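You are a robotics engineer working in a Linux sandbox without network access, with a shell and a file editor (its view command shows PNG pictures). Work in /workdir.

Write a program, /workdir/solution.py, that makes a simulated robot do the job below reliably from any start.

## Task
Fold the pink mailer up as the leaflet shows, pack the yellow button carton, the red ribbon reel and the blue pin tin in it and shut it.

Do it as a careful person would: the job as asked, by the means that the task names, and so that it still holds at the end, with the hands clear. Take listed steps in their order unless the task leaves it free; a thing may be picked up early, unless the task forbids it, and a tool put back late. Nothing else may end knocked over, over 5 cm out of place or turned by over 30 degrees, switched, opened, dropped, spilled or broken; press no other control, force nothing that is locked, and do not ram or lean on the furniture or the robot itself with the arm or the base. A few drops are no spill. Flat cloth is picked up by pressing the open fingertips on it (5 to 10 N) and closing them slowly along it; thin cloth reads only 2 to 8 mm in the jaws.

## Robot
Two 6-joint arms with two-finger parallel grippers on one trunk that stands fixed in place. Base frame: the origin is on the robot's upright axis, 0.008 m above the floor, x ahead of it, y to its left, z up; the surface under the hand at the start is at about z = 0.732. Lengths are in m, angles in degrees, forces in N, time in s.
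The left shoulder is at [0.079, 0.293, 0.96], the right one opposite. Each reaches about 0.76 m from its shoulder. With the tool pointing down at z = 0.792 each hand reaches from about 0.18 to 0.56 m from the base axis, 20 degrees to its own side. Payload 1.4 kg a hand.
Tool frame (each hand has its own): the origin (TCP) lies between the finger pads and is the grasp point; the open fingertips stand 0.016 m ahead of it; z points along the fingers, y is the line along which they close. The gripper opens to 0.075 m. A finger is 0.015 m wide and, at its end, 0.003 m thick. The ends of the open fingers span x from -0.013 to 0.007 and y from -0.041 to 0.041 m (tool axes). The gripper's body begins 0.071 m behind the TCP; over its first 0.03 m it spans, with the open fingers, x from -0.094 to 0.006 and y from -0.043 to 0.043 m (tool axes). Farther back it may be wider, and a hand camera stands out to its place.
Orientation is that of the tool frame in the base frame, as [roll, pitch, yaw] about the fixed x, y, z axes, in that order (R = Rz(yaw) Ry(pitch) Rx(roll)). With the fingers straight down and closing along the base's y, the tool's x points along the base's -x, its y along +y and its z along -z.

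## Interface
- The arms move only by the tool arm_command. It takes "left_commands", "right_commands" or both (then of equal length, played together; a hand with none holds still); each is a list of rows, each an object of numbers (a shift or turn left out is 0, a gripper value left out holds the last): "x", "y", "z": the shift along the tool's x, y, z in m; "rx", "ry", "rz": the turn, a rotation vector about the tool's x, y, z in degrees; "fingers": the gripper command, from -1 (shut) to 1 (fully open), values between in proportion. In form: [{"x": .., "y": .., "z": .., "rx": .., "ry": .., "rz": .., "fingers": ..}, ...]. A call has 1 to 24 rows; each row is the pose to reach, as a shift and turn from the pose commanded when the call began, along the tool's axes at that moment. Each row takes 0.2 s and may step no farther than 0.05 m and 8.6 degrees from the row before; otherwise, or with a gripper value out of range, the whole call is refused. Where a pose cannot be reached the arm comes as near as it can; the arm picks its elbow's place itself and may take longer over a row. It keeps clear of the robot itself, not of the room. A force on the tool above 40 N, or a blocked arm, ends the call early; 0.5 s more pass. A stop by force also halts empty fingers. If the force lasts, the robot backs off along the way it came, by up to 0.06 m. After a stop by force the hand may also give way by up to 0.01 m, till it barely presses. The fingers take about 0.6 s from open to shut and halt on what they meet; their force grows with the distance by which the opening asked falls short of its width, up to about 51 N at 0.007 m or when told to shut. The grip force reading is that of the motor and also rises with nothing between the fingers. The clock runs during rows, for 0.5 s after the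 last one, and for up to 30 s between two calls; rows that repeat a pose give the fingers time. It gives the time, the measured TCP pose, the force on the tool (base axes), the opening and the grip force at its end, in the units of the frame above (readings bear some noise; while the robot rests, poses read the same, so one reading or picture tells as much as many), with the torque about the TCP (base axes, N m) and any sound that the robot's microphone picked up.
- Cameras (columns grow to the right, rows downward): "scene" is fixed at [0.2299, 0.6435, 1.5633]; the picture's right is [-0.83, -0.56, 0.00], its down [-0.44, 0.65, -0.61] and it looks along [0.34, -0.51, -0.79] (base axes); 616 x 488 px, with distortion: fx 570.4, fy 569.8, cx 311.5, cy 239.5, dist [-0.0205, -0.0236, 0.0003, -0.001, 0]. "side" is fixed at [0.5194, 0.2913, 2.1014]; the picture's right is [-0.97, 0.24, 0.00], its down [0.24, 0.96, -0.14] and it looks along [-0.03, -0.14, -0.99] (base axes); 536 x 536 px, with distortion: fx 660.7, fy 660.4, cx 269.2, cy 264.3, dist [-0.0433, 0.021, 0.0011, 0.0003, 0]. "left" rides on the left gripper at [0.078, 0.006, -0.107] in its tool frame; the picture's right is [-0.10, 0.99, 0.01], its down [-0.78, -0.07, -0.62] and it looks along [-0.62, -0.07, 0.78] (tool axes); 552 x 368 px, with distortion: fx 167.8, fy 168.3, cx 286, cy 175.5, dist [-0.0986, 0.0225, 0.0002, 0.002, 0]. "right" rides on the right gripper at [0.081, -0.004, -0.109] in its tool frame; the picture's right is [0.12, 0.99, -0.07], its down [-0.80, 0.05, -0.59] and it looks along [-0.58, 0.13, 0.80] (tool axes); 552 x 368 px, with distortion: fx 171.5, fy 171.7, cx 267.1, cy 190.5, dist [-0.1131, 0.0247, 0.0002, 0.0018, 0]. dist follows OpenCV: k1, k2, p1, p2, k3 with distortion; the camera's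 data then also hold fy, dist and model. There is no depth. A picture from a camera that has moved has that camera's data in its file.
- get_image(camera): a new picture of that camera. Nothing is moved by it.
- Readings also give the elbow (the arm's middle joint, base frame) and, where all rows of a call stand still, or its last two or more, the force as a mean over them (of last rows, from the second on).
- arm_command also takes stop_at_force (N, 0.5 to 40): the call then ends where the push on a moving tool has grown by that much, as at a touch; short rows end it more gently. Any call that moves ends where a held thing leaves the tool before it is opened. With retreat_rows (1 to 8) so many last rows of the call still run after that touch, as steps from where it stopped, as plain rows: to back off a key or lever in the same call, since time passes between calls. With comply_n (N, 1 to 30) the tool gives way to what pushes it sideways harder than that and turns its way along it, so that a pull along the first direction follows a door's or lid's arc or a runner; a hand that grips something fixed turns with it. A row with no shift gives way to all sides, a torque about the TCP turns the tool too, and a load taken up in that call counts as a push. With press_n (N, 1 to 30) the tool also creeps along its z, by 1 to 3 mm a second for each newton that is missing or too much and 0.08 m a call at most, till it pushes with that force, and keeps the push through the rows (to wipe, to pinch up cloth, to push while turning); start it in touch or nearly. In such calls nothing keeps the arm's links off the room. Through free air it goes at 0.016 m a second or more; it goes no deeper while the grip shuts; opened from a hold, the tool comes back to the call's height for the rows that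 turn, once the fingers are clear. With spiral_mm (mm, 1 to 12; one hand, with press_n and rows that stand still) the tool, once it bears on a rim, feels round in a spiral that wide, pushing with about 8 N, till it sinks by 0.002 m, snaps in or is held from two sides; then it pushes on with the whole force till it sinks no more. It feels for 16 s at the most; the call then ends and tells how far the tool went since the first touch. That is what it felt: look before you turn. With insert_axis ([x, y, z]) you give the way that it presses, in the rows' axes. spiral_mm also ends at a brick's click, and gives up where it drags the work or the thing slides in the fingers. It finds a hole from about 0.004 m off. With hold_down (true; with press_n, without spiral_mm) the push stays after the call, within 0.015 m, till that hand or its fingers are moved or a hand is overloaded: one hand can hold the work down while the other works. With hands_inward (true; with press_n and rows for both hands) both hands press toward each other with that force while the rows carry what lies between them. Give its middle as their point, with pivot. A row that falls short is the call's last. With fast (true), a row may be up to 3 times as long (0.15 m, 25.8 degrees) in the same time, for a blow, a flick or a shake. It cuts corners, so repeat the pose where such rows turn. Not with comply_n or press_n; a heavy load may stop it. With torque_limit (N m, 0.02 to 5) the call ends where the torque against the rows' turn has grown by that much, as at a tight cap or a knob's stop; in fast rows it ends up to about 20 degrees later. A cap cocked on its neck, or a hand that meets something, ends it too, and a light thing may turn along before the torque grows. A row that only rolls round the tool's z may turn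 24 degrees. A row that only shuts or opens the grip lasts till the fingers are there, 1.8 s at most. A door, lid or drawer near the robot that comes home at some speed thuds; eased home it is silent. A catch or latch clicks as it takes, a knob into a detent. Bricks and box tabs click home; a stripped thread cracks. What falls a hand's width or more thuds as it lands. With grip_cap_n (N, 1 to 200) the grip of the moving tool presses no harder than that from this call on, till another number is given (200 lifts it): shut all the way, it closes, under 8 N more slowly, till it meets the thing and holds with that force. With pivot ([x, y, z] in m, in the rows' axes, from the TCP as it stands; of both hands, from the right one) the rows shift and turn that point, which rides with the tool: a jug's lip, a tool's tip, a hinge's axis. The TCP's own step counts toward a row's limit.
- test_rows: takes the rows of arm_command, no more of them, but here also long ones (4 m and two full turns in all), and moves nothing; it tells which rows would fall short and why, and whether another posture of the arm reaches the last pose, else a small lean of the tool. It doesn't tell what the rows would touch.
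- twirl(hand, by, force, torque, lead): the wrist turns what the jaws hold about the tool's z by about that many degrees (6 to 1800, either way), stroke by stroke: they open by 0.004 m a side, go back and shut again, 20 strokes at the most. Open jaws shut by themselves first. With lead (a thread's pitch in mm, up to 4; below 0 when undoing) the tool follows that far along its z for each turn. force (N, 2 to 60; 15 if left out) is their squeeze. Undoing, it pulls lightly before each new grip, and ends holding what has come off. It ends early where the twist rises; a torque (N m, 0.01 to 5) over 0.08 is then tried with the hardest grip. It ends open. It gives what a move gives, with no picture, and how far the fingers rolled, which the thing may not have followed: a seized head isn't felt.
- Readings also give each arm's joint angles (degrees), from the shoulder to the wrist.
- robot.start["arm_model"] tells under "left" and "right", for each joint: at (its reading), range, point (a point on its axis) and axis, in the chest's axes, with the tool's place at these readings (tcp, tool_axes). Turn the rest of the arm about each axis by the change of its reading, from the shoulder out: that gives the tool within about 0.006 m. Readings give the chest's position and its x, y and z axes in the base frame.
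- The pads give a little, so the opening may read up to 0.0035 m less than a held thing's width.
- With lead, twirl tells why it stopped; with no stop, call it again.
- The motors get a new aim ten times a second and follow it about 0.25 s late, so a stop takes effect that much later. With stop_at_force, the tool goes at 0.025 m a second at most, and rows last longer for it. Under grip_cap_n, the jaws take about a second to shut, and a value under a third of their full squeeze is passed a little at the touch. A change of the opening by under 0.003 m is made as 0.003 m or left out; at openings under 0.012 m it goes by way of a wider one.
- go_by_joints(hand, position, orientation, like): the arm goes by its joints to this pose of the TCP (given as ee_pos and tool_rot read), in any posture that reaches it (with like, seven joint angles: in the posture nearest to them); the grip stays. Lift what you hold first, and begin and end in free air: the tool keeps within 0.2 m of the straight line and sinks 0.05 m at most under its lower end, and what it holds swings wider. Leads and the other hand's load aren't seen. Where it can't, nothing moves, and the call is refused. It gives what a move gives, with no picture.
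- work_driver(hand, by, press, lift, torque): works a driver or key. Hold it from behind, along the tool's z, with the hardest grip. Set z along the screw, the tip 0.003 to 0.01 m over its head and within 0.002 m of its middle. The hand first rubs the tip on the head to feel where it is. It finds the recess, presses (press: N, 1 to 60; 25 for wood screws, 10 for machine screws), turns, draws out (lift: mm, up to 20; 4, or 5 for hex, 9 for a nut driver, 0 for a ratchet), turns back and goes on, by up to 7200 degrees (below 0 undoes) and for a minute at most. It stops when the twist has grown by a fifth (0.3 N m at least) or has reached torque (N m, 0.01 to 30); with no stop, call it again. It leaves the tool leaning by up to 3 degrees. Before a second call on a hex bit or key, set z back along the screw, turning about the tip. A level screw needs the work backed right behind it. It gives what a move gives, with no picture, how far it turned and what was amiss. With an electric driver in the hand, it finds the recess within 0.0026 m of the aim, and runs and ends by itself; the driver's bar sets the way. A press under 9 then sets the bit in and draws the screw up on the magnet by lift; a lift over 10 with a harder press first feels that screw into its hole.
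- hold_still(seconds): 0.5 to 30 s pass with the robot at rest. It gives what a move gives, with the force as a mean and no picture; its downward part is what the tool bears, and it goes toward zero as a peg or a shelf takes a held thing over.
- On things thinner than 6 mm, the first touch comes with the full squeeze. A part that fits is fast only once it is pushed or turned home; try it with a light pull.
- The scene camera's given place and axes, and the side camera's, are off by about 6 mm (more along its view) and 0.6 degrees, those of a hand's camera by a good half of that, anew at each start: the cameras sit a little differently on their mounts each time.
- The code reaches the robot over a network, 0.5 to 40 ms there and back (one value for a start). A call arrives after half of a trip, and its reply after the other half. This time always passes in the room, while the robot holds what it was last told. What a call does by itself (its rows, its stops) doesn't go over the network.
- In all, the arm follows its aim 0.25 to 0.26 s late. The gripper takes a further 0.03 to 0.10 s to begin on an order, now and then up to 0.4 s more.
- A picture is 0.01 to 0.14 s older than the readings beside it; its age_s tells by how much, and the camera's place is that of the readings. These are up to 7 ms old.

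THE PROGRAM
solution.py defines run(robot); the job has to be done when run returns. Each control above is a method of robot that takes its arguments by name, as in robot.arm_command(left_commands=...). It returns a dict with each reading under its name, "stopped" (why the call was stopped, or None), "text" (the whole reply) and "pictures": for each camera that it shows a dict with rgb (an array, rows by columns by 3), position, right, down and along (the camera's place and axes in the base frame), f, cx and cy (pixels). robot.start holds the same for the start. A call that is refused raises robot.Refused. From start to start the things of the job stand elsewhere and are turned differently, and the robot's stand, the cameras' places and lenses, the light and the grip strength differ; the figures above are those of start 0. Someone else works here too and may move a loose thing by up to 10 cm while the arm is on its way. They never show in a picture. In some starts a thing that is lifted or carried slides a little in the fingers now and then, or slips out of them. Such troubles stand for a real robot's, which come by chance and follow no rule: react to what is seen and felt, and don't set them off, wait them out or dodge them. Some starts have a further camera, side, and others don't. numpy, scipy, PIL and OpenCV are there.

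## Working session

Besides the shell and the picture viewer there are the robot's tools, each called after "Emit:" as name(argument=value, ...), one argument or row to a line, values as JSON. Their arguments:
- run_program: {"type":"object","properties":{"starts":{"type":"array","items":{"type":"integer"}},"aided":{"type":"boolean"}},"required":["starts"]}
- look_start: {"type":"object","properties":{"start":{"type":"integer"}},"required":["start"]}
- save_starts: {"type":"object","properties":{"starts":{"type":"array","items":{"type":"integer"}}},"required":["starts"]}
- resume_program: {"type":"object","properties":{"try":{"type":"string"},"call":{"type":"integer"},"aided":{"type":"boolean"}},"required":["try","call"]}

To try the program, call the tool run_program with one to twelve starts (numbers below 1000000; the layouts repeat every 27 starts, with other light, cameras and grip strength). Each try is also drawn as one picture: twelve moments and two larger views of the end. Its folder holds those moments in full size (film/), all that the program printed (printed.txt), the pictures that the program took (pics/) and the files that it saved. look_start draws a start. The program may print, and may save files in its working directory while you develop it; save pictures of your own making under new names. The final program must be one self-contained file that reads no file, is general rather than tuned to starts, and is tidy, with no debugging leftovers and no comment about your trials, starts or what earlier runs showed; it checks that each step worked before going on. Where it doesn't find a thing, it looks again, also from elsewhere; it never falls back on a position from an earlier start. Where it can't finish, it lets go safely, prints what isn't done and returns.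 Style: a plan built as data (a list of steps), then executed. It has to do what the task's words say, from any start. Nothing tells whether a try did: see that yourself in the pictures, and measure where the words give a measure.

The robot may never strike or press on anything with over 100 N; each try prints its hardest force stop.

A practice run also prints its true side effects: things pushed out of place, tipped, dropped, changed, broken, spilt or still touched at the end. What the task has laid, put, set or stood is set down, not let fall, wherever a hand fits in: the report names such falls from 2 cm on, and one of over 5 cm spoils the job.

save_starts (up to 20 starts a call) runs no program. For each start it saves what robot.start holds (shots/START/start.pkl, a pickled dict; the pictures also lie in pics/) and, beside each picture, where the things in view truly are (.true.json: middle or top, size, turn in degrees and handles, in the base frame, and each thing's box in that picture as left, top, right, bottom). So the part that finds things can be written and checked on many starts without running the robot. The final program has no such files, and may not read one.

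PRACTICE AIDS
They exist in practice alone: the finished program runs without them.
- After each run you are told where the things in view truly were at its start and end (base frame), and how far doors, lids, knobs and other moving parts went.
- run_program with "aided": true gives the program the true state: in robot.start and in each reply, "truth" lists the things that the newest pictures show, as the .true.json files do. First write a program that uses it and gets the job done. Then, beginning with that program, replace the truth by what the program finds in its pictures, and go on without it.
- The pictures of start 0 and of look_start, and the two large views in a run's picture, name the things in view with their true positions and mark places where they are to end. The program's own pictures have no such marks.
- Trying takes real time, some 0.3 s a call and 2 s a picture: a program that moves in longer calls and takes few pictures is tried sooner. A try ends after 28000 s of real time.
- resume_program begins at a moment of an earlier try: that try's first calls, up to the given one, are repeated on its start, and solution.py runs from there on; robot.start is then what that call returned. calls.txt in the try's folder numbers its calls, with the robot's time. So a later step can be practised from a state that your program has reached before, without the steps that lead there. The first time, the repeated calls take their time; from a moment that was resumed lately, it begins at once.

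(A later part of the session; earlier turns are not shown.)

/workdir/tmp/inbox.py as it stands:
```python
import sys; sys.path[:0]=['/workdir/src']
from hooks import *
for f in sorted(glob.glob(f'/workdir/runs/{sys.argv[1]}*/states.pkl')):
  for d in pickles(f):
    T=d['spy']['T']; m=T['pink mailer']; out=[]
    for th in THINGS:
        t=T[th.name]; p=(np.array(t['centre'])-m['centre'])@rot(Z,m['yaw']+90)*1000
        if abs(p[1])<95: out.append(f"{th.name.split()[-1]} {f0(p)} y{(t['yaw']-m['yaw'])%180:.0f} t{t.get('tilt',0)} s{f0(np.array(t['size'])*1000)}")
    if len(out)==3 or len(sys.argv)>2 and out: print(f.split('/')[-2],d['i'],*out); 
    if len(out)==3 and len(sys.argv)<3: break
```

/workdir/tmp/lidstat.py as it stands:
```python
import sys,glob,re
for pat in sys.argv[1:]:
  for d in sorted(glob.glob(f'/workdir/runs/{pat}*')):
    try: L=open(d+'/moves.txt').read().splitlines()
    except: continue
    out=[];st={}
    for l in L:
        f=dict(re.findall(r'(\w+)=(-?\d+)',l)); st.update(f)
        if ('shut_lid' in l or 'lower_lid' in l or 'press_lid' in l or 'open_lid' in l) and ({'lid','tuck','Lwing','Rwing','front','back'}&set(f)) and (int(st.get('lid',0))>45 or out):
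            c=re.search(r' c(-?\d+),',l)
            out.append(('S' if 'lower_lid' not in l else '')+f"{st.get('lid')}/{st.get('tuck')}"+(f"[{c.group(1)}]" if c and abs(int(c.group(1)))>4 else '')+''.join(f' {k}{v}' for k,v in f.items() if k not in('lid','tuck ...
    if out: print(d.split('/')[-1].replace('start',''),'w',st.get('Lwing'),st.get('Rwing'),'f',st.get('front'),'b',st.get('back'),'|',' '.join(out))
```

Emit:
run_program(
  starts=[54,55,56,59,60,63,64,66],
  aided=true,
)

```text
start 54: the program ran to its end; ended at 947 s after 1276 calls; force stops 0; side effects: none; picture: runs/131_start54/film.png
truly, at the start (base frame, m): pink mailer middle [0.378, 0.192, 0.734], turned -102.0 degrees; yellow button carton middle [0.511, -0.102, 0.75], turned 46.0 degrees; pink mailer inside top [0.382, 0.191, 0.735], turned -102.0 degrees; red ribbon reel middle [0.351, -0.118, 0.749], turned 149.0 degrees; blue pin tin middle [0.424, -0.13, 0.749], turned 121.0 degrees; notions board middle [0.429, -0.112, 0.737], turned -83.0 degrees; pink mailer right inner wall middle [0.338, 0.002, 0.734], turned to 0.0 degrees (shut 90.0, open 0.0); pink mailer front wall middle [0.29, 0.21, 0.734], turned to 0.0 degrees (shut 90.0, open 0.0); pink mailer right front ear middle [0.267, 0.096, 0.734], turned to -0.0 degrees (shut 90.0, open 0.0); pink mailer right wall top middle [0.345, 0.035, 0.734], turned to 0.0 degrees (shut 90.0, open 0.0); pink mailer right outer wall middle [0.352, 0.069, 0.734], turned to -0.0 degrees (shut 90.0, open 0.0); pink mailer left front ear middle [0.315, 0.324, 0.734], turned to -0.0 degrees (shut 90.0, open 0.0); pink mailer back wall middle [0.467, 0.173, 0.734], turned to -0.0 degrees (shut 90.0, open 0.0); pink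 mailer right back ear middle [0.441, 0.06, 0.734], turned to 0.0 degrees (shut 90.0, open 0.0); pink mailer left outer wall middle [0.404, 0.314, 0.734], turned to -0.0 degrees (shut 90.0, open 0.0); pink mailer left wall top middle [0.411, 0.348, 0.734], turned to 0.0 degrees (shut 90.0, open 0.0)
truly, at the end (base frame, m): pink mailer right wall top middle [0.37, 0.024, 0.796], turned to 92.7 degrees (shut 90.0, open 0.0); pink mailer left wall top middle [0.369, 0.204, 0.796], turned to 92.9 degrees (shut 90.0, open 0.0); notions board middle [0.429, -0.111, 0.737], turned -83.0 degrees; pink mailer right outer wall middle [0.37, 0.02, 0.765], turned to 89.6 degrees (shut 90.0, open 0.0); pink mailer left outer wall middle [0.369, 0.207, 0.765], turned to 89.6 degrees (shut 90.0, open 0.0); pink mailer right lid wing middle [0.371, 0.032, 0.771], turned to 89.8 degrees (shut 90.0, open 0.0); pink mailer right inner wall middle [0.37, 0.027, 0.765], turned to 86.6 degrees (shut 90.0, open 0.0); pink mailer left lid wing middle [0.37, 0.196, 0.771], turned to 89.1 degrees (shut 90.0, open 0.0); pink mailer left inner wall middle [0.369, 0.2, 0.765], turned to 86.5 degrees (shut 90.0, open 0.0); pink mailer lid middle [0.37, 0.114, 0.794], turned to 91.5 degrees (shut 90.0, open 0.0); pink mailer back wall middle [0.428, 0.114, 0.765], turned to 90.8 degrees (shut 90.0, open 0.0); pink mailer tuck flap middle [0.313, 0.113, 0.764], turned to 88.1 degrees (shut 90.0, open 0.0); pink mailer front wall middle [0.31, 0.113, 0.765], turned to 89.4 degrees (shut 90.0, open 0.0); small yellow t-shirt middle [0.382, 0.722, 0.767], its own corners (two of the hem, then the upper outer ends) [[0.352, 0.708, 0.745], [0.378, 0.704, 0.737], [0.449, 0.642, 0.737], [0.346, 0.819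, 0.738]], the middle of its top edge [0.424, 0.743, 0.738], 21% lying open; washing tub middle [0.382, 0.724, 0.775], turned -85.0 degrees
truly, parts that move: pink mailer right inner wall turns from 90 (shut) to 0 (open) degrees: 0 at the start, 0 to 110.9 on the way, 86.6 at the end; pink mailer front wall turns from 90 (shut) to 0 (open) degrees: 0 at the start, 0 to 140.2 on the way, 89.4 at the end; pink mailer right front ear turns from 90 (shut) to 0 (open) degrees: -0 at the start, -11.2 to 150.9 on the way, 89.5 at the end; pink mailer right wall top turns from 90 (shut) to 0 (open) degrees: 0 at the start, 0 to 94 on the way, 92.7 at the end; pink mailer right outer wall turns from 90 (shut) to 0 (open) degrees: -0 at the start, -0.4 to 90.4 on the way, 89.6 at the end; pink mailer left front ear turns from 90 (shut) to 0 (open) degrees: -0 at the start, -11.2 to 147 on the way, 89.5 at the end; pink mailer back wall turns from 90 (shut) to 0 (open) degrees: -0 at the start, -0 to 141.9 on the way, 90.8 at the end; pink mailer right back ear turns from 90 (shut) to 0 (open) degrees: 0 at the start, -12.3 to 149.3 on the way, 89.5 at the end

start 55: the program ran to its end; ended at 984 s after 1322 calls; force stops 0; side effects: none; picture: runs/131_start55/film.png
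truly, at the start (base frame, m): pink mailer middle [0.348, 0.169, 0.737], turned -66.0 degrees; yellow button carton middle [0.399, -0.129, 0.752], turned -8.0 degrees; pink mailer inside top [0.352, 0.171, 0.738], turned -66.0 degrees; red ribbon reel middle [0.487, -0.105, 0.753], turned 165.0 degrees; blue pin tin middle [0.55, -0.131, 0.751], turned -20.0 degrees; pink mailer front wall middle [0.266, 0.133, 0.737], turned to 0.0 degrees (shut 90.0, open 0.0); pink mailer right front ear middle [0.314, 0.027, 0.737], turned to -0.0 degrees (shut 90.0, open 0.0); pink mailer right outer wall middle [0.399, 0.055, 0.737], turned to -0.0 degrees (shut 90.0, open 0.0); pink mailer left front ear middle [0.22, 0.239, 0.737], turned to -0.0 degrees (shut 90.0, open 0.0); pink mailer back wall middle [0.431, 0.206, 0.737], turned to -0.0 degrees (shut 90.0, open 0.0); pink mailer right wall top middle [0.413, 0.023, 0.737], turned to 0.0 degrees (shut 90.0, open 0.0); pink mailer left outer wall middle [0.298, 0.283, 0.737], turned to -0.0 degrees (shut 90.0, open 0.0); pink mailer right back ear middle [0.477, 0.099, 0.737], turned to 0.0 degrees (shut 90.0, open 0.0); pink mailer right inner wall middle [0.427, -0.008, 0.737], turned to 0.0 degrees (shut 90.0, open 0.0); pink mailer left wall top middle [0.283, 0.315, 0.737], turned to 0.0 degrees (shut 90.0, open 0.0); pink mailer left back ear middle [0.383, 0.312, 0.737], turned to 0.0 degrees (shut 90.0, open 0.0)
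truly, at the end (base frame, m): pink mailer left wall top middle [0.376, 0.188, 0.799], turned to 92.8 degrees (shut 90.0, open 0.0); pink mailer right wall top middle [0.374, 0.008, 0.8], turned to 91.5 degrees (shut 90.0, open 0.0); pink mailer left outer wall middle [0.377, 0.192, 0.768], turned to 89.6 degrees (shut 90.0, open 0.0); pink mailer right outer wall middle [0.374, 0.005, 0.768], turned to 89.6 degrees (shut 90.0, open 0.0); pink mailer left lid wing middle [0.377, 0.18, 0.774], turned to 90.1 degrees (shut 90.0, open 0.0); pink mailer right lid wing middle [0.375, 0.016, 0.774], turned to 89.7 degrees (shut 90.0, open 0.0); pink mailer left inner wall middle [0.376, 0.185, 0.768], turned to 86.6 degrees (shut 90.0, open 0.0); notions board middle [0.483, -0.12, 0.74], turned 96.0 degrees; pink mailer right inner wall middle [0.374, 0.012, 0.768], turned to 87.8 degrees (shut 90.0, open 0.0); pink mailer lid middle [0.376, 0.098, 0.797], turned to 91.5 degrees (shut 90.0, open 0.0); pink mailer back wall middle [0.434, 0.097, 0.768], turned to 90.8 degrees (shut 90.0, open 0.0); pink mailer tuck flap middle [0.319, 0.099, 0.767], turned to 88.1 degrees (shut 90.0, open 0.0); pink mailer front wall middle [0.316, 0.099, 0.768], turned to 89.4 degrees (shut 90.0, open 0.0); small yellow t-shirt middle [0.402, 0.675, 0.77], its own corners (two of the hem, then the upper outer ends) [[0.371, 0.662, 0.748], [0.397, 0.656, 0.74], [0.464, 0.591, 0.74], [0.37, 0.773, 0.741]], the middle of its top edge [0.445, 0.694, 0.741], 21% lying open; washing tub middle [0.401, 0.676, 0.777], turned -87.0 degrees
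truly, parts that move: pink mailer front wall turns from 90 (shut) to 0 (open) degrees: 0 at the start, 0 to 139.6 on the way, 89.4 at the end; pink mailer right front ear turns from 90 (shut) to 0 (open) degrees: -0 at the start, -9.9 to 147.3 on the way, 89.5 at the end; pink mailer right outer wall turns from 90 (shut) to 0 (open) degrees: -0 at the start, -0 to 90.5 on the way, 89.6 at the end; pink mailer left front ear turns from 90 (shut) to 0 (open) degrees: -0 at the start, -9.9 to 145.6 on the way, 89.5 at the end; pink mailer back wall turns from 90 (shut) to 0 (open) degrees: -0 at the start, -0 to 144.1 on the way, 90.8 at the end; pink mailer right wall top turns from 90 (shut) to 0 (open) degrees: 0 at the start, 0 to 97.6 on the way, 91.5 at the end; pink mailer left outer wall turns from 90 (shut) to 0 (open) degrees: -0 at the start, -0 to 90.5 on the way, 89.6 at the end; pink mailer right back ear turns from 90 (shut) to 0 (open) degrees: 0 at the start, -18.2 to 148.2 on the way, 89.5 at the end
pack the yellow button carton: the yellow button carton is not where it belongs
pack the yellow button carton: the yellow button carton had to be moved first

start 56: the program ran to its end; ended at 1104 s after 1479 calls; force stops 0; side effects: none; picture: runs/131_start56/film.png
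truly, at the start (base frame, m): pink mailer middle [0.405, 0.257, 0.737], turned -59.0 degrees; yellow button carton middle [0.556, -0.042, 0.752], turned 140.0 degrees; pink mailer inside top [0.409, 0.259, 0.738], turned -59.0 degrees; red ribbon reel middle [0.399, -0.123, 0.753], turned -167.0 degrees; blue pin tin middle [0.475, -0.063, 0.752], turned -76.0 degrees; pink mailer front wall middle [0.328, 0.21, 0.737], turned to 0.0 degrees (shut 90.0, open 0.0); pink mailer left front ear middle [0.269, 0.311, 0.737], turned to -0.0 degrees (shut 90.0, open 0.0); pink mailer right front ear middle [0.389, 0.111, 0.737], turned to -0.0 degrees (shut 90.0, open 0.0); pink mailer left outer wall middle [0.341, 0.364, 0.737], turned to -0.0 degrees (shut 90.0, open 0.0); pink mailer right outer wall middle [0.47, 0.15, 0.737], turned to -0.0 degrees (shut 90.0, open 0.0); pink mailer left wall top middle [0.323, 0.394, 0.737], turned to 0.0 degrees (shut 90.0, open 0.0); pink mailer back wall middle [0.483, 0.304, 0.737], turned to -0.0 degrees (shut 90.0, open 0.0); pink mailer right wall top middle [0.488, 0.12, 0.737], turned to 0.0 degrees (shut 90.0, open 0.0); pink mailer left inner wall middle [0.305, 0.423, 0.737], turned to 0.0 degrees (shut 90.0, open 0.0); pink mailer left back ear middle [0.422, 0.402, 0.737], turned to 0.0 degrees (shut 90.0, open 0.0); pink mailer right back ear middle [0.542, 0.203, 0.737], turned to 0.0 degrees (shut 90.0, open 0.0)
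truly, at the end (base frame, m): pink mailer right wall top middle [0.356, 0.075, 0.8], turned to 92.7 degrees (shut 90.0, open 0.0); pink mailer left wall top middle [0.344, 0.255, 0.8], turned to 92.9 degrees (shut 90.0, open 0.0); pink mailer right outer wall middle [0.356, 0.072, 0.768], turned to 89.6 degrees (shut 90.0, open 0.0); pink mailer left outer wall middle [0.344, 0.258, 0.768], turned to 89.6 degrees (shut 90.0, open 0.0); pink mailer right lid wing middle [0.356, 0.083, 0.774], turned to 89.0 degrees (shut 90.0, open 0.0); pink mailer right inner wall middle [0.356, 0.079, 0.768], turned to 86.7 degrees (shut 90.0, open 0.0); pink mailer left lid wing middle [0.345, 0.247, 0.774], turned to 89.0 degrees (shut 90.0, open 0.0); pink mailer left inner wall middle [0.344, 0.251, 0.768], turned to 86.4 degrees (shut 90.0, open 0.0); notions board middle [0.489, -0.079, 0.74], turned -66.0 degrees; pink mailer lid middle [0.35, 0.165, 0.797], turned to 91.1 degrees (shut 90.0, open 0.0); pink mailer back wall middle [0.408, 0.169, 0.768], turned to 91.2 degrees (shut 90.0, open 0.0); pink mailer tuck flap middle [0.294, 0.161, 0.767], turned to 88.5 degrees (shut 90.0, open 0.0); pink mailer front wall middle [0.291, 0.161, 0.768], turned to 89.2 degrees (shut 90.0, open 0.0); small yellow t-shirt middle [0.448, 0.711, 0.769], its own corners (two of the hem, then the upper outer ends) [[0.416, 0.699, 0.747], [0.442, 0.693, 0.74], [0.507, 0.625, 0.74], [0.421, 0.81, 0.74]], the middle of its top edge [0.492, 0.728, 0.741], 21% lying open; washing tub middle [0.447, 0.712, 0.775], turned -90.0 degrees
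truly, parts that move: pink mailer front wall turns from 90 (shut) to 0 (open) degrees: 0 at the start, 0 to 137.8 on the way, 89.2 at the end; pink mailer left front ear turns from 90 (shut) to 0 (open) degrees: -0 at the start, -6.2 to 149.7 on the way, 89.5 at the end; pink mailer right front ear turns from 90 (shut) to 0 (open) degrees: -0 at the start, -6.2 to 147.8 on the way, 89.5 at the end; pink mailer left outer wall turns from 90 (shut) to 0 (open) degrees: -0 at the start, -0.2 to 90.5 on the way, 89.6 at the end; pink mailer right outer wall turns from 90 (shut) to 0 (open) degrees: -0 at the start, -0 to 90.4 on the way, 89.6 at the end; pink mailer left wall top turns from 90 (shut) to 0 (open) degrees: 0 at the start, 0 to 98.2 on the way, 92.9 at the end; pink mailer back wall turns from 90 (shut) to 0 (open) degrees: -0 at the start, -0 to 142.5 on the way, 91.2 at the end; pink mailer right wall top turns from 90 (shut) to 0 (open) degrees: 0 at the start, 0 to 94 on the way, 92.7 at the end
roll the left wall over: the tabs did not click
pack the blue pin tin: the blue pin tin is not between the fingers
see that the yellow button carton still lies right: the yellow button carton had to be moved first

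start 59: the program ran to its end; ended at 938 s after 1274 calls; force stops 0; side effects: none; picture: runs/131_start59/film.png
truly, at the start (base frame, m): pink mailer middle [0.387, 0.133, 0.736], turned -100.0 degrees; yellow button carton middle [0.31, -0.183, 0.751], turned -65.0 degrees; pink mailer inside top [0.391, 0.132, 0.737], turned -100.0 degrees; red ribbon reel middle [0.465, -0.143, 0.752], turned 70.0 degrees; blue pin tin middle [0.367, -0.157, 0.75], turned 99.0 degrees; notions board middle [0.382, -0.157, 0.739], turned 110.0 degrees; pink mailer front wall middle [0.299, 0.149, 0.736], turned to 0.0 degrees (shut 90.0, open 0.0); pink mailer left outer wall middle [0.41, 0.256, 0.736], turned to -0.0 degrees (shut 90.0, open 0.0); pink mailer left front ear middle [0.321, 0.263, 0.736], turned to -0.0 degrees (shut 90.0, open 0.0); pink mailer back wall middle [0.477, 0.117, 0.736], turned to -0.0 degrees (shut 90.0, open 0.0); pink mailer left wall top middle [0.416, 0.29, 0.736], turned to 0.0 degrees (shut 90.0, open 0.0); pink mailer right inner wall middle [0.353, -0.058, 0.736], turned to 0.0 degrees (shut 90.0, open 0.0); pink mailer left back ear middle [0.496, 0.231, 0.736], turned to 0.0 degrees (shut 90.0, open 0.0); pink mailer right outer wall middle [0.365, 0.01, 0.736], turned to -0.0 degrees (shut 90.0, open 0.0); pink mailer right front ear middle [0.279, 0.035, 0.736], turned to -0.0 degrees (shut 90.0, open 0.0); pink mailer left inner wall middle [0.422, 0.324, 0.736], turned to 0.0 degrees (shut 90.0, open 0.0)
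truly, at the end (base frame, m): pink mailer middle [0.365, 0.07, 0.736], turned -89.0 degrees; pink mailer right wall top middle [0.366, -0.02, 0.799], turned to 91.2 degrees (shut 90.0, open 0.0); notions board middle [0.382, -0.157, 0.739], turned 110.0 degrees; pink mailer left wall top middle [0.363, 0.16, 0.799], turned to 90.5 degrees (shut 90.0, open 0.0); pink mailer right outer wall middle [0.366, -0.023, 0.768], turned to 89.6 degrees (shut 90.0, open 0.0); pink mailer right lid wing middle [0.367, -0.012, 0.773], turned to 89.0 degrees (shut 90.0, open 0.0); pink mailer right inner wall middle [0.366, -0.016, 0.768], turned to 88.2 degrees (shut 90.0, open 0.0); pink mailer left outer wall middle [0.363, 0.164, 0.768], turned to 89.6 degrees (shut 90.0, open 0.0); pink mailer left lid wing middle [0.364, 0.152, 0.773], turned to 89.0 degrees (shut 90.0, open 0.0); pink mailer left inner wall middle [0.363, 0.156, 0.768], turned to 88.8 degrees (shut 90.0, open 0.0); pink mailer lid middle [0.365, 0.07, 0.796], turned to 91.5 degrees (shut 90.0, open 0.0); pink mailer back wall middle [0.423, 0.071, 0.767], turned to 90.8 degrees (shut 90.0, open 0.0); pink mailer tuck flap middle [0.308, 0.069, 0.766], turned to 88.1 degrees (shut 90.0, open 0.0); pink mailer front wall middle [0.305, 0.069, 0.767], turned to 89.4 degrees (shut 90.0, open 0.0); small yellow t-shirt middle [0.443, 0.628, 0.769], its own corners (two of the hem, then the upper outer ends) [[0.41, 0.619, 0.747], [0.435, 0.611, 0.74], [0.495, 0.538, 0.74], [0.422, 0.73, 0.74]], the middle of its top edge [0.488, 0.642, 0.74], 21% lying open; washing tub middle [0.442, 0.63, 0.779], turned -94.0 degrees
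truly, parts that move: pink mailer front wall turns from 90 (shut) to 0 (open) degrees: 0 at the start, 0 to 136.7 on the way, 89.4 at the end; pink mailer left outer wall turns from 90 (shut) to 0 (open) degrees: -0 at the start, -0 to 90.4 on the way, 89.6 at the end; pink mailer left front ear turns from 90 (shut) to 0 (open) degrees: -0 at the start, -4.2 to 146 on the way, 89.5 at the end; pink mailer back wall turns from 90 (shut) to 0 (open) degrees: -0 at the start, -0 to 143.1 on the way, 90.8 at the end; pink mailer left wall top turns from 90 (shut) to 0 (open) degrees: 0 at the start, 0 to 98.4 on the way, 90.5 at the end; pink mailer right inner wall turns from 90 (shut) to 0 (open) degrees: 0 at the start, 0 to 109.5 on the way, 88.2 at the end; pink mailer left back ear turns from 90 (shut) to 0 (open) degrees: 0 at the start, -14.8 to 144.1 on the way, 89.5 at the end; pink mailer right outer wall turns from 90 (shut) to 0 (open) degrees: -0 at the start, -0 to 90.4 on the way, 89.6 at the end

start 60: the program ran to its end; ended at 1101 s after 1420 calls; force stops 0; side effects: none; picture: runs/131_start60/film.png
truly, at the start (base frame, m): pink mailer middle [0.451, 0.136, 0.732], turned -72.0 degrees; yellow button carton middle [0.699, -0.178, 0.748], turned 75.0 degrees; pink mailer inside top [0.454, 0.137, 0.734], turned -72.0 degrees; red ribbon reel middle [0.535, -0.164, 0.748], turned 7.0 degrees; blue pin tin middle [0.607, -0.197, 0.747], turned -150.0 degrees; pink mailer front wall middle [0.365, 0.109, 0.732], turned to -0.0 degrees (shut 90.0, open 0.0); pink mailer left front ear middle [0.331, 0.22, 0.732], turned to -0.0 degrees (shut 90.0, open 0.0); pink mailer left outer wall middle [0.413, 0.255, 0.732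], turned to -0.0 degrees (shut 90.0, open 0.0); pink mailer left wall top middle [0.403, 0.288, 0.732], turned to 0.0 degrees (shut 90.0, open 0.0); pink mailer left inner wall middle [0.392, 0.321, 0.732], turned to 0.0 degrees (shut 90.0, open 0.0); pink mailer right front ear middle [0.401, -0.002, 0.732], turned to -0.0 degrees (shut 90.0, open 0.0); pink mailer back wall middle [0.537, 0.163, 0.732], turned to -0.0 degrees (shut 90.0, open 0.0); pink mailer left back ear middle [0.501, 0.273, 0.732], turned to 0.0 degrees (shut 90.0, open 0.0); pink mailer right outer wall middle [0.488, 0.017, 0.732], turned to -0.0 degrees (shut 90.0, open 0.0); pink mailer right wall top middle [0.499, -0.017, 0.732], turned to 0.0 degrees (shut 90.0, open 0.0); pink mailer right back ear middle [0.571, 0.052, 0.732], turned to 0.0 degrees (shut 90.0, open 0.0)
truly, at the end (base frame, m): pink mailer left wall top middle [0.4, 0.165, 0.795], turned to 92.7 degrees (shut 90.0, open 0.0); pink mailer right wall top middle [0.41, -0.015, 0.795], turned to 92.8 degrees (shut 90.0, open 0.0); pink mailer left outer wall middle [0.4, 0.169, 0.764], turned to 89.6 degrees (shut 90.0, open 0.0); pink mailer right outer wall middle [0.41, -0.018, 0.764], turned to 89.6 degrees (shut 90.0, open 0.0); pink mailer left lid wing middle [0.402, 0.158, 0.77], turned to 89.0 degrees (shut 90.0, open 0.0); pink mailer left inner wall middle [0.401, 0.161, 0.764], turned to 86.6 degrees (shut 90.0, open 0.0); pink mailer right inner wall middle [0.409, -0.011, 0.764], turned to 86.5 degrees (shut 90.0, open 0.0); pink mailer right lid wing middle [0.41, -0.005, 0.77], turned to 93.3 degrees (shut 90.0, open 0.0); pink mailer lid middle [0.406, 0.075, 0.793], turned to 91.5 degrees (shut 90.0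, open 0.0); pink mailer front wall middle [0.346, 0.072, 0.764], turned to 89.4 degrees (shut 90.0, open 0.0); pink mailer back wall middle [0.463, 0.078, 0.764], turned to 90.8 degrees (shut 90.0, open 0.0); notions board middle [0.61, -0.179, 0.735], turned -84.0 degrees; small yellow t-shirt middle [0.503, 0.625, 0.765], its own corners (two of the hem, then the upper outer ends) [[0.473, 0.611, 0.743], [0.499, 0.607, 0.736], [0.568, 0.543, 0.736], [0.469, 0.723, 0.736]], the middle of its top edge [0.546, 0.645, 0.736], 21% lying open; washing tub middle [0.503, 0.627, 0.772], turned -86.0 degrees
truly, parts that move: pink mailer front wall turns from 90 (shut) to 0 (open) degrees: -0 at the start, -0 to 141.2 on the way, 89.4 at the end; pink mailer left front ear turns from 90 (shut) to 0 (open) degrees: -0 at the start, -13.3 to 150.6 on the way, 89.5 at the end; pink mailer left outer wall turns from 90 (shut) to 0 (open) degrees: -0 at the start, -0 to 90.4 on the way, 89.6 at the end; pink mailer left wall top turns from 90 (shut) to 0 (open) degrees: 0 at the start, 0 to 98.2 on the way, 92.7 at the end; pink mailer left inner wall turns from 90 (shut) to 0 (open) degrees: 0 at the start, 0 to 110.5 on the way, 86.6 at the end; pink mailer right front ear turns from 90 (shut) to 0 (open) degrees: -0 at the start, -13.3 to 152.2 on the way, 89.5 at the end; pink mailer back wall turns from 90 (shut) to 0 (open) degrees: -0 at the start, -0 to 143.8 on the way, 90.8 at the end; pink mailer left back ear turns from 90 (shut) to 0 (open) degrees: 0 at the start, -17.5 to 145.3 on the way, 89.5 at the end
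slide the blank within reach: the blank did not slide all the way
pack the yellow button carton: the yellow button carton had to be moved first
fold the right lid wing in: the right wing crease stands at -2 degrees
shut the lid: the lid gapes

start 63: the program ran to its end; ended at 965 s after 1262 calls; force stops 0; side effects: none; picture: runs/131_start63/film.png
truly, at the start (base frame, m): pink mailer middle [0.43, 0.134, 0.738], turned -87.0 degrees; yellow button carton middle [0.417, -0.137, 0.754], turned 156.0 degrees; pink mailer inside top [0.434, 0.135, 0.74], turned -87.0 degrees; red ribbon reel middle [0.561, -0.152, 0.754], turned 147.0 degrees; blue pin tin middle [0.483, -0.174, 0.754], turned 76.0 degrees; pink mailer front wall middle [0.34, 0.13, 0.738], turned to 0.0 degrees (shut 90.0, open 0.0); pink mailer right front ear middle [0.347, 0.014, 0.738], turned to -0.0 degrees (shut 90.0, open 0.0); notions board middle [0.489, -0.158, 0.741], turned 82.0 degrees; pink mailer right inner wall middle [0.44, -0.06, 0.738], turned to 0.0 degrees (shut 90.0, open 0.0); pink mailer right outer wall middle [0.436, 0.009, 0.738], turned to -0.0 degrees (shut 90.0, open 0.0); pink mailer left front ear middle [0.335, 0.246, 0.738], turned to -0.0 degrees (shut 90.0, open 0.0); pink mailer right wall top middle [0.438, -0.025, 0.738], turned to 0.0 degrees (shut 90.0, open 0.0); pink mailer left outer wall middle [0.423, 0.259, 0.738], turned to -0.0 degrees (shut 90.0, open 0.0); pink mailer back wall middle [0.52, 0.139, 0.738], turned to -0.0 degrees (shut 90.0, open 0.0); pink mailer right back ear middle [0.525, 0.023, 0.738], turned to 0.0 degrees (shut 90.0, open 0.0); pink mailer left wall top middle [0.421, 0.294, 0.738], turned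 to 0.0 degrees (shut 90.0, open 0.0)
truly, at the end (base frame, m): pink mailer left wall top middle [0.37, 0.147, 0.801], turned to 92.7 degrees (shut 90.0, open 0.0); pink mailer right wall top middle [0.368, -0.033, 0.801], turned to 92.7 degrees (shut 90.0, open 0.0); pink mailer left outer wall middle [0.37, 0.15, 0.77], turned to 89.6 degrees (shut 90.0, open 0.0); pink mailer right outer wall middle [0.368, -0.037, 0.77], turned to 89.6 degrees (shut 90.0, open 0.0); pink mailer left lid wing middle [0.371, 0.139, 0.776], turned to 89.9 degrees (shut 90.0, open 0.0); pink mailer left inner wall middle [0.37, 0.143, 0.77], turned to 86.6 degrees (shut 90.0, open 0.0); pink mailer right lid wing middle [0.369, -0.025, 0.776], turned to 89.0 degrees (shut 90.0, open 0.0); pink mailer right inner wall middle [0.368, -0.029, 0.77], turned to 86.6 degrees (shut 90.0, open 0.0); notions board middle [0.489, -0.158, 0.741], turned 82.0 degrees; pink mailer lid middle [0.37, 0.057, 0.799], turned to 91.5 degrees (shut 90.0, open 0.0); pink mailer back wall middle [0.428, 0.057, 0.77], turned to 90.8 degrees (shut 90.0, open 0.0); pink mailer tuck flap middle [0.313, 0.057, 0.769], turned to 88.1 degrees (shut 90.0, open 0.0); pink mailer front wall middle [0.31, 0.057, 0.77], turned to 89.4 degrees (shut 90.0, open 0.0); small yellow t-shirt middle [0.483, 0.644, 0.771], its own corners (two of the hem, then the upper outer ends) [[0.45, 0.636, 0.749], [0.475, 0.627, 0.742], [0.533, 0.553, 0.742], [0.465, 0.746, 0.742]], the middle of its top edge [0.528, 0.657, 0.742], 21% lying open; washing tub middle [0.482, 0.646, 0.777], turned -96.0 degrees
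truly, parts that move: pink mailer front wall turns from 90 (shut) to 0 (open) degrees: 0 at the start, 0 to 136 on the way, 89.4 at the end; pink mailer right front ear turns from 90 (shut) to 0 (open) degrees: -0 at the start, -3 to 150.3 on the way, 89.5 at the end; pink mailer right inner wall turns from 90 (shut) to 0 (open) degrees: 0 at the start, 0 to 111.4 on the way, 86.6 at the end; pink mailer right outer wall turns from 90 (shut) to 0 (open) degrees: -0 at the start, -0 to 90.5 on the way, 89.6 at the end; pink mailer left front ear turns from 90 (shut) to 0 (open) degrees: -0 at the start, -3 to 148.2 on the way, 89.5 at the end; pink mailer right wall top turns from 90 (shut) to 0 (open) degrees: 0 at the start, 0 to 94 on the way, 92.7 at the end; pink mailer left outer wall turns from 90 (shut) to 0 (open) degrees: -0 at the start, -0 to 90.5 on the way, 89.6 at the end; pink mailer back wall turns from 90 (shut) to 0 (open) degrees: -0 at the start, -0 to 143 on the way, 90.8 at the end

start 64: the program ran to its end; ended at 963 s after 1262 calls; force stops 0; side effects: none; picture: runs/131_start64/film.png
truly, at the start (base frame, m): pink mailer middle [0.402, 0.138, 0.749], turned -104.0 degrees; yellow button carton middle [0.51, -0.096, 0.764], turned 128.0 degrees; pink mailer inside top [0.406, 0.137, 0.75], turned -104.0 degrees; red ribbon reel middle [0.338, -0.173, 0.764], turned 88.0 degrees; blue pin tin middle [0.409, -0.143, 0.764], turned 123.0 degrees; pink mailer front wall middle [0.315, 0.16, 0.749], turned to 0.0 degrees (shut 90.0, open 0.0); pink mailer right front ear middle [0.288, 0.047, 0.749], turned to -0.0 degrees (shut 90.0, open 0.0); pink mailer left front ear middle [0.344, 0.272, 0.749], turned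 to -0.0 degrees (shut 90.0, open 0.0); pink mailer right outer wall middle [0.372, 0.017, 0.749], turned to -0.0 degrees (shut 90.0, open 0.0); pink mailer left outer wall middle [0.432, 0.259, 0.749], turned to -0.0 degrees (shut 90.0, open 0.0); pink mailer right wall top middle [0.364, -0.017, 0.749], turned to 0.0 degrees (shut 90.0, open 0.0); pink mailer back wall middle [0.49, 0.116, 0.749], turned to -0.0 degrees (shut 90.0, open 0.0); pink mailer left wall top middle [0.441, 0.293, 0.749], turned to 0.0 degrees (shut 90.0, open 0.0); pink mailer right inner wall middle [0.355, -0.051, 0.749], turned to 0.0 degrees (shut 90.0, open 0.0); pink mailer right back ear middle [0.461, 0.004, 0.749], turned to 0.0 degrees (shut 90.0, open 0.0); pink mailer left inner wall middle [0.449, 0.326, 0.749], turned to 0.0 degrees (shut 90.0, open 0.0)
truly, at the end (base frame, m): pink mailer right wall top middle [0.376, 0.022, 0.811], turned to 92.5 degrees (shut 90.0, open 0.0); pink mailer left wall top middle [0.37, 0.202, 0.811], turned to 92.7 degrees (shut 90.0, open 0.0); notions board middle [0.421, -0.147, 0.752], turned -62.0 degrees; pink mailer right outer wall middle [0.377, 0.018, 0.78], turned to 89.6 degrees (shut 90.0, open 0.0); pink mailer left outer wall middle [0.369, 0.205, 0.78], turned to 89.6 degrees (shut 90.0, open 0.0); pink mailer right lid wing middle [0.377, 0.029, 0.786], turned to 89.0 degrees (shut 90.0, open 0.0); pink mailer right inner wall middle [0.376, 0.025, 0.78], turned to 86.9 degrees (shut 90.0, open 0.0); pink mailer left lid wing middle [0.371, 0.194, 0.786], turned to 89.2 degrees (shut 90.0, open 0.0); pink mailer left inner wall middle [0.37, 0.198, 0.78], turned to 86.7 degrees (shut 90.0, open 0.0); pink mailer lid middle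 [0.374, 0.112, 0.809], turned to 91.5 degrees (shut 90.0, open 0.0); pink mailer back wall middle [0.432, 0.114, 0.78], turned to 90.8 degrees (shut 90.0, open 0.0); pink mailer tuck flap middle [0.317, 0.11, 0.779], turned to 88.1 degrees (shut 90.0, open 0.0); pink mailer front wall middle [0.314, 0.11, 0.78], turned to 89.4 degrees (shut 90.0, open 0.0); small yellow t-shirt middle [0.381, 0.651, 0.782], its own corners (two of the hem, then the upper outer ends) [[0.35, 0.637, 0.76], [0.376, 0.633, 0.753], [0.447, 0.57, 0.752], [0.346, 0.749, 0.753]], the middle of its top edge [0.423, 0.672, 0.753], 21% lying open; washing tub middle [0.38, 0.653, 0.792], turned -85.0 degrees; open mailing box middle [0.65, 0.548, 0.809], turned -137.0 degrees
truly, parts that move: pink mailer front wall turns from 90 (shut) to 0 (open) degrees: 0 at the start, 0 to 136.8 on the way, 89.4 at the end; pink mailer right front ear turns from 90 (shut) to 0 (open) degrees: -0 at the start, -4.3 to 148.2 on the way, 89.5 at the end; pink mailer left front ear turns from 90 (shut) to 0 (open) degrees: -0 at the start, -4.3 to 148.1 on the way, 89.5 at the end; pink mailer right outer wall turns from 90 (shut) to 0 (open) degrees: -0 at the start, -0 to 90.4 on the way, 89.6 at the end; pink mailer left outer wall turns from 90 (shut) to 0 (open) degrees: -0 at the start, -0 to 90.5 on the way, 89.6 at the end; pink mailer right wall top turns from 90 (shut) to 0 (open) degrees: 0 at the start, 0 to 93.8 on the way, 92.5 at the end; pink mailer back wall turns from 90 (shut) to 0 (open) degrees: -0 at the start, -0 to 143.3 on the way, 90.8 at the end; pink mailer left wall top turns from 90 (shut) to 0 (open) degrees: 0 at the start, 0 to 98.1 on the way, 92.7 at the end

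start 66: the program ran to its end; ended at 969 s after 1300 calls; force stops 0; side effects: none; picture: runs/131_start66/film.png
truly, at the start (base frame, m): pink mailer middle [0.373, 0.041, 0.742], turned -74.0 degrees; yellow button carton middle [0.544, -0.279, 0.758], turned -152.0 degrees; pink mailer inside top [0.377, 0.042, 0.743], turned -74.0 degrees; red ribbon reel middle [0.389, -0.329, 0.758], turned 16.0 degrees; blue pin tin middle [0.469, -0.297, 0.758], turned -104.0 degrees; pink mailer front wall middle [0.286, 0.017, 0.742], turned to 0.0 degrees (shut 90.0, open 0.0); notions board middle [0.481, -0.302, 0.745], turned -79.0 degrees; pink mailer right inner wall middle [0.426, -0.146, 0.742], turned to 0.0 degrees (shut 90.0, open 0.0); pink mailer right front ear middle [0.319, -0.095, 0.742], turned to -0.0 degrees (shut 90.0, open 0.0); pink mailer right wall top middle [0.417, -0.113, 0.742], turned to 0.0 degrees (shut 90.0, open 0.0); pink mailer left front ear middle [0.256, 0.129, 0.742], turned to -0.0 degrees (shut 90.0, open 0.0); pink mailer right outer wall middle [0.407, -0.079, 0.742], turned to -0.0 degrees (shut 90.0, open 0.0); pink mailer left outer wall middle [0.339, 0.162, 0.742], turned to -0.0 degrees (shut 90.0, open 0.0); pink mailer back wall middle [0.46, 0.066, 0.742], turned to -0.0 degrees (shut 90.0, open 0.0); pink mailer left wall top middle [0.33, 0.195, 0.742], turned to 0.0 degrees (shut 90.0, open 0.0); pink mailer right back ear middle [0.491, -0.046, 0.742], turned to 0.0 degrees (shut 90.0, open 0.0)
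truly, at the end (base frame, m): pink mailer right wall top middle [0.349, -0.084, 0.805], turned to 92.8 degrees (shut 90.0, open 0.0); pink mailer left wall top middle [0.358, 0.096, 0.805], turned to 93.2 degrees (shut 90.0, open 0.0); pink mailer right outer wall middle [0.349, -0.088, 0.774], turned to 89.6 degrees (shut 90.0, open 0.0); pink mailer right lid wing middle [0.35, -0.076, 0.779], turned to 90.3 degrees (shut 90.0, open 0.0); pink mailer right inner wall middle [0.349, -0.081, 0.774], turned to 86.5 degrees (shut 90.0, open 0.0); pink mailer left outer wall middle [0.358, 0.099, 0.774], turned to 89.6 degrees (shut 90.0, open 0.0); pink mailer left lid wing middle [0.358, 0.088, 0.779], turned to 89.4 degrees (shut 90.0, open 0.0); pink mailer left inner wall middle [0.357, 0.092, 0.774], turned to 86.2 degrees (shut 90.0, open 0.0); notions board middle [0.481, -0.302, 0.745], turned -79.0 degrees; pink mailer lid middle [0.354, 0.006, 0.803], turned to 91.3 degrees (shut 90.0, open 0.0); pink mailer back wall middle [0.412, 0.003, 0.774], turned to 91.0 degrees (shut 90.0, open 0.0); pink mailer tuck flap middle [0.297, 0.008, 0.772], turned to 88.3 degrees (shut 90.0, open 0.0); pink mailer front wall middle [0.294, 0.008, 0.773], turned to 89.4 degrees (shut 90.0, open 0.0); small yellow t-shirt middle [0.478, 0.52, 0.775], its own corners (two of the hem, then the upper outer ends) [[0.445, 0.511, 0.753], [0.47, 0.503, 0.746], [0.529, 0.429, 0.745], [0.46, 0.622, 0.746]], the middle of its top edge [0.523, 0.533, 0.746], 21% lying open; washing tub middle [0.477, 0.522, 0.781], turned -95.0 degrees; open mailing box middle [0.789, 0.374, 0.802], turned 15.0 degrees
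truly, parts that move: pink mailer front wall turns from 90 (shut) to 0 (open) degrees: 0 at the start, 0 to 141.2 on the way, 89.4 at the end; pink mailer right inner wall turns from 90 (shut) to 0 (open) degrees: 0 at the start, 0 to 108.1 on the way, 86.5 at the end; pink mailer right front ear turns from 90 (shut) to 0 (open) degrees: -0 at the start, -13.2 to 151.3 on the way, 89.5 at the end; pink mailer right wall top turns from 90 (shut) to 0 (open) degrees: 0 at the start, 0 to 98.2 on the way, 92.8 at the end; pink mailer left front ear turns from 90 (shut) to 0 (open) degrees: -0 at the start, -13.2 to 152 on the way, 89.5 at the end; pink mailer right outer wall turns from 90 (shut) to 0 (open) degrees: -0 at the start, -0 to 90.5 on the way, 89.6 at the end; pink mailer left outer wall turns from 90 (shut) to 0 (open) degrees: -0 at the start, -0 to 90.4 on the way, 89.6 at the end; pink mailer back wall turns from 90 (shut) to 0 (open) degrees: -0 at the start, -0 to 144.4 on the way, 91 at the end
lift the front wall off the table: the front crease stands at 7 degrees
```

```bash
cd /workdir && python3 tmp/lidstat.py 131 | cut -c1-170; grep -E "FAIL|GAVE|CRASH" runs/131_*/log.txt | cut -c6-170
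```

```text
131_54 w 89 90 f 90 b 89 | 55/120 64/117 S91/88[-10]
131_55 w 90 90 f 90 b 90 | 56/121 60/121 64/117 S89/91[-27] S92/88[-25]
131_56 w 87 87 f 90 b 89 | 52/121 57/121 61/117 S84/95[-40] Ltop93 S90/90[-41]
131_59 w 88 87 f 90 b 90 | 51/126[-9] Lwing88 57/126[-6] 60/126[-6] 63/123[-5] S91/88[-33]
131_60 w 88 93 f 89 b 90 | 50/131[-15] S79/98[-36] S90/90
131_63 w 90 88 f 90 b 90 | 57/126[-7] 57/122 62/122 Rwing88 S90/90[-28]
131_64 w 89 88 f 90 b 89 | 53/120[-5] 58/120 63/120 S90/90[-29]
131_66 w 90 90 f 90 b 89 | 50/128[-8] S91/88[-46]
131_start55/log.txt:#903 635s [19] pack right FAIL the yellow button carton is not where it belongs 386,99,6 Linner=86
131_start55/log.txt:#947 672s [19] pack right FAIL the yellow button carton had to be moved first 386,99,6
131_start56/log.txt:#855 603s [16] roll_side left FAIL the tabs did not click 387,139,7
131_start56/log.txt:#1114 818s [21] pack right FAIL Trouble('the blue pin tin is not between the fingers')['pack:209'] 391,170,9
131_start56/log.txt:#1218 902s [22] pack right FAIL the yellow button carton had to be moved first 391,170,9
131_start60/log.txt:#145 115s [1] slide_blank  FAIL the blank did not slide all the way 469,200,7
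131_start60/log.txt:#910 659s [19] pack right FAIL the yellow button carton had to be moved first 429,73,3
131_start60/log.txt:#1139 866s [24] fold_wing right FAIL the right wing crease stands at -2 degrees 434,78,5
131_start60/log.txt:#1396 1065s [27] shut_lid right FAIL the lid gapes 405,69,3 lid=79 tuck=98
131_start66/log.txt:#171 122s [2] lift_front left FAIL the front crease stands at 7 degrees 385,57,9 front=7
```

```bash
cd /workdir && grep -E "lower_lid:9|back_up:73|shut_lid" runs/131_start60/moves.txt | tail -n +7 | cut -c1-100; echo;  grep -E "lower_lid:9|back_up:73|shut_lid" runs/131_start66/moves.txt | tail -n +7 | cut -c1-100; python3 tmp/inbox.py 131 | cut -c1-150; for d in runs/131_*; do grep -A0 "look" $d/log.txt | tail -2 | head -1; done
```

```text
#1302 lower_lid:90 r 34,10,167 e-5,5,-6 f0,-1,-2 g64 c-1,-0,0,-1 lid=8 tuck=93
#1304 lower_lid:90 r 37,7,165 e-2,2,-7 f0,-1,-1 g64 c-1,-0,0,-1 tuck=98
#1306 lower_lid:90 r 38,5,169 e-1,0,-4 f-0,-1,-0 g64 c-1,-0,0,-1 tuck=95
#1308 lower_lid:90 r 41,3,171 e1,-2,5 f0,-0,-2 g64 c-1,-0,0,-1 lid=5
#1310 lower_lid:90 r 51,-1,177 e11,-6,11 f0,-0,-3 g64 c-1,-0,0,-1 lid=8 tuck=81
#1312 lower_lid:90 r 39,6,166 e-0,1,0 f1,-1,-3 g64 c-1,-0,0,-1 tuck=96
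#1314 lower_lid:90 r 47,3,165 e3,-2,5 f2,-2,-4 g64 c-1,-0,0,-1 lid=5 tuck=102
#1316 lower_lid:90 r 41,5,157 e-2,0,-3 f2,-1,-3 g64 c-0,-1,0,-1 tuck=111
#1318 lower_lid:90 r 43,6,160 e1,1,4 f1,-2,-3 g50 c-0,-1,0,-1 tuck=114
#1320 lower_lid:91 l -55,181,152 e-1,1,2 f0,0,-2 g0 c-0,-1,0,-1 
#1326 back_up:73 l 69,20,22 e3,1,-5 f-1,-0,-8 g68 c-1,-0,0,-1 lid=2
#1332 lower_lid:96 r 22,5,151 e-6,-0,0 f0,-0,-2 g45 c-2,0,0,-2 lid=9
#1334 lower_lid:96 r 24,5,152 e-4,0,1 f0,-0,-3 g44 c-2,0,0,-2 
#1336 lower_lid:96 r 18,8,143 e4,3,-0 f-1,-0,-2 g45 c-3,-2,0,-2 tuck=124
#1338 lower_lid:96 r 9,7,138 e9,2,4 f-1,-1,-3 g45 c-5,-2,0,-2 lid=14 tuck=128
#1340 lower_lid:96 r 8,6,137 e8,1,4 f-1,-1,-3 g45 c-5,-2,0,-2 
#1342 lower_lid:96 r 7,6,136 e7,1,2 f-2,-1,-3 g45 c-5,-2,0,-2 
#1344 lower_lid:96 r 6,6,136 e6,1,2 f-2,-1,-3 g45 c-6,-2,0,-2 
#1346 lower_lid:96 r -15,2,122 e-5,-3,-1 f-0,-1,-3 g45 c-15,1,0,-1 lid=29
#1348 lower_lid:96 r -14,4,122 e-3,-1,-0 f0,-1,-3 g45 c-15,1,0,-1 
#1350 lower_lid:96 r -15,2,116 e5,-3,7 f-0,-2,-3 g45 c-15,1,0,-1 tuck=131
#1352 lower_lid:96 r -15,2,116 e5,-3,6 f-0,-1,-3 g45 c-15,1,0,-1 
#1354 lower_lid:96 r -15,2,115 e5,-3,6 f-1,-0,-3 g45 c-15,1,0,-1 
#1356 lower_lid:96 r -16,2,116 e5,-3,6 f-1,0,-4 g45 c-15,1,0,-1 
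#1358 lower_lid:96 r -26,2,101 e1,-3,6 f1,-2,-4 g45 c-15,1,0,-1 lid=41
#1360 lower_lid:96 r -26,2,102 e1,-3,7 f4,-3,-4 g45 c-15,1,0,-1 
#1362 lower_lid:96 r -26,2,99 e1,-3,4 f3,-1,-4 g45 c-15,1,0,-1 
#1364 lower_lid:96 r -25,3,98 e2,-2,3 f1,-0,-3 g45 c-15,1,0,-1 lid=44
#1366 lower_lid:96 r -24,4,84 e3,-1,6 f4,-3,-6 g49 c-15,1,0,-1 lid=50
#1368 lower_lid:96 r -24,4,83 e3,-1,5 f4,-3,-6 g49 c-15,1,0,-1 
#1370 lower_lid:96 r -25,3,83 e2,-2,5 f5,-3,-6 g49 c-15,1,0,-1 
#1372 lower_lid:96 r -25,4,82 e2,-1,4 f6,-4,-6 g49 c-15,1,0,-1 
#1374 shut_lid:142 r -70,8,72 e-17,3,-6 f-3,-0,-7 g73 c-36,-4,0,-1 lid=79 tuck=98
#1376 shut_lid:143 l 69,19,25 e0,-1,3 f-0,-0,-0 g69 c-36,-4,0,-1 
#1378 shut_lid:143 l 74,56,112 e0,-2,8 f-1,1,-1 g69 c-36,-4,0,-1 
#1380 shut_lid:143 l -2,190,129 e-2,-0,-1 f-0,-0,1 g0 c-36,-4,0,-1 
#1382 shut_lid:145 r -68,2,73 e-5,-3,1 f-1,-1,-4 g73 c-36,-4,0,-1 
#1384 shut_lid:145 r -59,1,68 e10,-4,7 f-2,-0,-6 g73 c-36,-4,0,-1 
#1386 shut_lid:145 r -61,3,65 e8,-2,4 f-2,1,-11 g73 c-36,-4,0,-1 
#1389 shut_lid:147 r -35,96,170 e0,1,-2 f-1,-0,1 g73 c-36,-4,0,-1 
#1391 shut_lid:148 r 1,191,129 e1,1,-1 f-0,-1,0 g0 c-36,-4,0,-1 
#1404 shut_lid:139 r -35,5,143 e0,-0,1 f0,1,-0 g72 c-0,-1,0,-1 
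#1406 shut_lid:145 r -64,13,64 e-2,8,-8 f-1,-1,-3 g73 c-0,-1,0,-1 lid=90 tuck=90
#1408 shut_lid:145 r -64,13,60 e5,8,-2 f-1,-3,-7 g72 c-0,0,0,-1 
#1410 shut_lid:145 r -65,14,58 e4,9,-3 f-2,-2,-13 g72 c-0,0,0,-1 
#1413 shut_lid:147 r -37,97,170 e-2,2,-3 f-0,-0,1 g72 c-0,0,0,-1 
#1415 shut_lid:148 r -1,191,129 e-1,1,-1 f0,-0,-0 g18 c-0,0,0,-1 

#1224 lower_lid:90 r 39,5,167 e-1,0,1 f1,0,-3 g64 c-1,0,0,-1 tuck=95
#1226 lower_lid:90 r 47,5,166 e4,-0,6 f1,-1,-3 g64 c-1,0,0,-1 lid=2 tuck=102
#1228 lower_lid:90 r 47,3,165 e4,-2,5 f1,-0,-4 g64 c-1,0,0,-1 
#1230 lower_lid:90 r 43,4,161 e-0,-1,1 f1,0,-4 g64 c-1,0,0,-1 lid=6 tuck=107
#1232 lower_lid:90 r 40,4,153 e-2,-1,-3 f1,1,-2 g49 c-0,1,0,-1 tuck=122
#1234 lower_lid:91 l -53,178,152 e1,-2,2 f-1,3,-1 g0 c-0,1,0,-1 
#1240 back_up:73 l 68,21,22 e2,1,-4 f-1,1,-9 g68 c-1,0,0,-1 
#1246 lower_lid:96 r 25,5,151 e-3,-0,-0 f0,1,-2 g45 c-1,1,0,-1 tuck=116
#1248 lower_lid:96 r 16,5,146 e3,0,3 f1,1,-3 g45 c-1,1,0,-1 lid=11
#1250 lower_lid:96 r 6,5,139 e5,0,5 f1,0,-4 g45 c-3,-0,0,-1 lid=17 tuck=122
#1252 lower_lid:96 r 6,5,139 e6,0,5 f0,-0,-5 g45 c-3,-0,0,-1 
#1254 lower_lid:96 r 5,5,137 e5,0,3 f0,-0,-5 g46 c-3,-0,0,-1 
#1256 lower_lid:96 r 3,5,135 e3,-0,2 f0,-0,-5 g46 c-3,-0,0,-1 
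#1258 lower_lid:96 r -13,5,122 e-2,-0,-0 f2,-1,-5 g46 c-7,0,0,-0 lid=30 tuck=125
#1260 lower_lid:96 r -19,4,110 e2,-1,1 f5,-4,-4 g45 c-7,0,0,-0 lid=38 tuck=128
#1262 lower_lid:96 r -21,2,100 e6,-3,5 f1,-1,-4 g46 c-6,0,0,-0 lid=44
#1264 lower_lid:96 r -21,2,100 e6,-3,5 f-1,0,-2 g46 c-6,0,0,-0 
#1266 lower_lid:96 r -22,3,100 e5,-2,5 f-1,0,-2 g46 c-8,0,0,-0 
#1268 lower_lid:96 r -25,4,100 e2,-1,5 f0,-1,-5 g46 c-10,-1,0,-0 
#1270 lower_lid:96 r -22,-1,88 e4,-6,10 f0,0,-6 g50 c-8,3,0,-2 lid=50
#1272 lower_lid:96 r -23,-1,87 e4,-6,9 f1,1,-6 g50 c-8,3,0,-2 
#1274 lower_lid:96 r -22,0,87 e5,-5,9 f1,1,-7 g50 c-8,3,0,-2 
#1276 lower_lid:96 r -23,0,86 e4,-5,8 f0,1,-7 g50 c-8,3,0,-2 
#1278 shut_lid:142 r -72,14,63 e-19,9,-15 f-4,1,-4 g72 c-46,-9,0,-1 lid=91 tuck=88
#1280 shut_lid:143 l 69,19,25 e-0,-1,3 f-0,0,-1 g69 c-47,-9,0,-1 
#1282 shut_lid:143 l 79,55,107 e5,-3,1 f-0,1,-0 g69 c-47,-9,0,-1 
#1284 shut_lid:143 l 0,189,130 e0,-1,-0 f0,1,0 g0 c-47,-9,0,-1 
#1286 shut_lid:145 r -69,12,64 e-7,7,-7 f-2,-3,-2 g72 c-46,-8,0,-1 
#1288 shut_lid:145 r -72,3,62 e-3,-2,1 f-0,2,-5 g72 c-46,-5,0,-1 
#1290 shut_lid:145 r -73,5,59 e-4,0,-2 f-1,2,-11 g72 c-46,-5,0,-1 
#1293 shut_lid:147 r -37,96,170 e-2,1,-3 f-0,1,1 g72 c-46,-5,0,-1 
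#1295 shut_lid:148 r -0,191,130 e-0,1,-0 f-0,-1,0 g29 c-46,-5,0,-1 
131_start54 22 carton 8,-54,9 y87 t0 s76,48,16 reel 26,44,9 y28 t0 s54,54,16 tin -9,2,9 y13 t0 s47,47,16
131_start55 22 carton 7,-53,9 y87 t0 s67,42,17 reel 20,42,10 y58 t0 s48,48,18 tin -8,1,8 y63 t0 s51,51,15
131_start56 22 carton 19,-57,9 y84 t0 s72,45,16 reel 23,44,10 y88 t0 s52,52,18 tin -15,3,10 y171 t0 s45,45,17
131_start59 22 carton 6,-54,9 y86 t0 s71,45,16 reel 16,43,10 y147 t0 s55,55,18 tin -9,-4,9 y168 t0 s48,48,15
131_start60 22 carton 5,-53,10 y86 t0 s74,46,17 reel 20,48,11 y87 t0 s50,50,18 tin -15,3,10 y118 t0 s47,47,16
131_start63 22 carton 6,-53,10 y87 t0 s75,47,16 reel 21,46,10 y46 t0 s52,52,16 tin -12,8,10 y148 t0 s47,47,16
131_start64 22 carton 8,-52,9 y87 t0 s68,43,15 reel 28,45,9 y131 t0 s56,56,16 tin -12,3,9 y13 t0 s51,51,16
131_start66 22 carton 3,-53,10 y87 t0 s72,45,17 reel 17,43,10 y129 t0 s55,55,16 tin -12,3,17 y172 t23 s45,45,17
--
#1272 936s   look q0.74 -0.6,0.8,-0.4 Lwing 97/90
#1387 1028s   look q0.86 2.4,2.0,-0.0
--
#1400 1065s   look q0.89 0.1,0.8,0.9 front 97/89 tuck 90/98 Lwing 95/89 Rwing 78/93
#1208 915s   look q0.74 1.4,-0.5,0.1 Lwing 103/90
--
--
```

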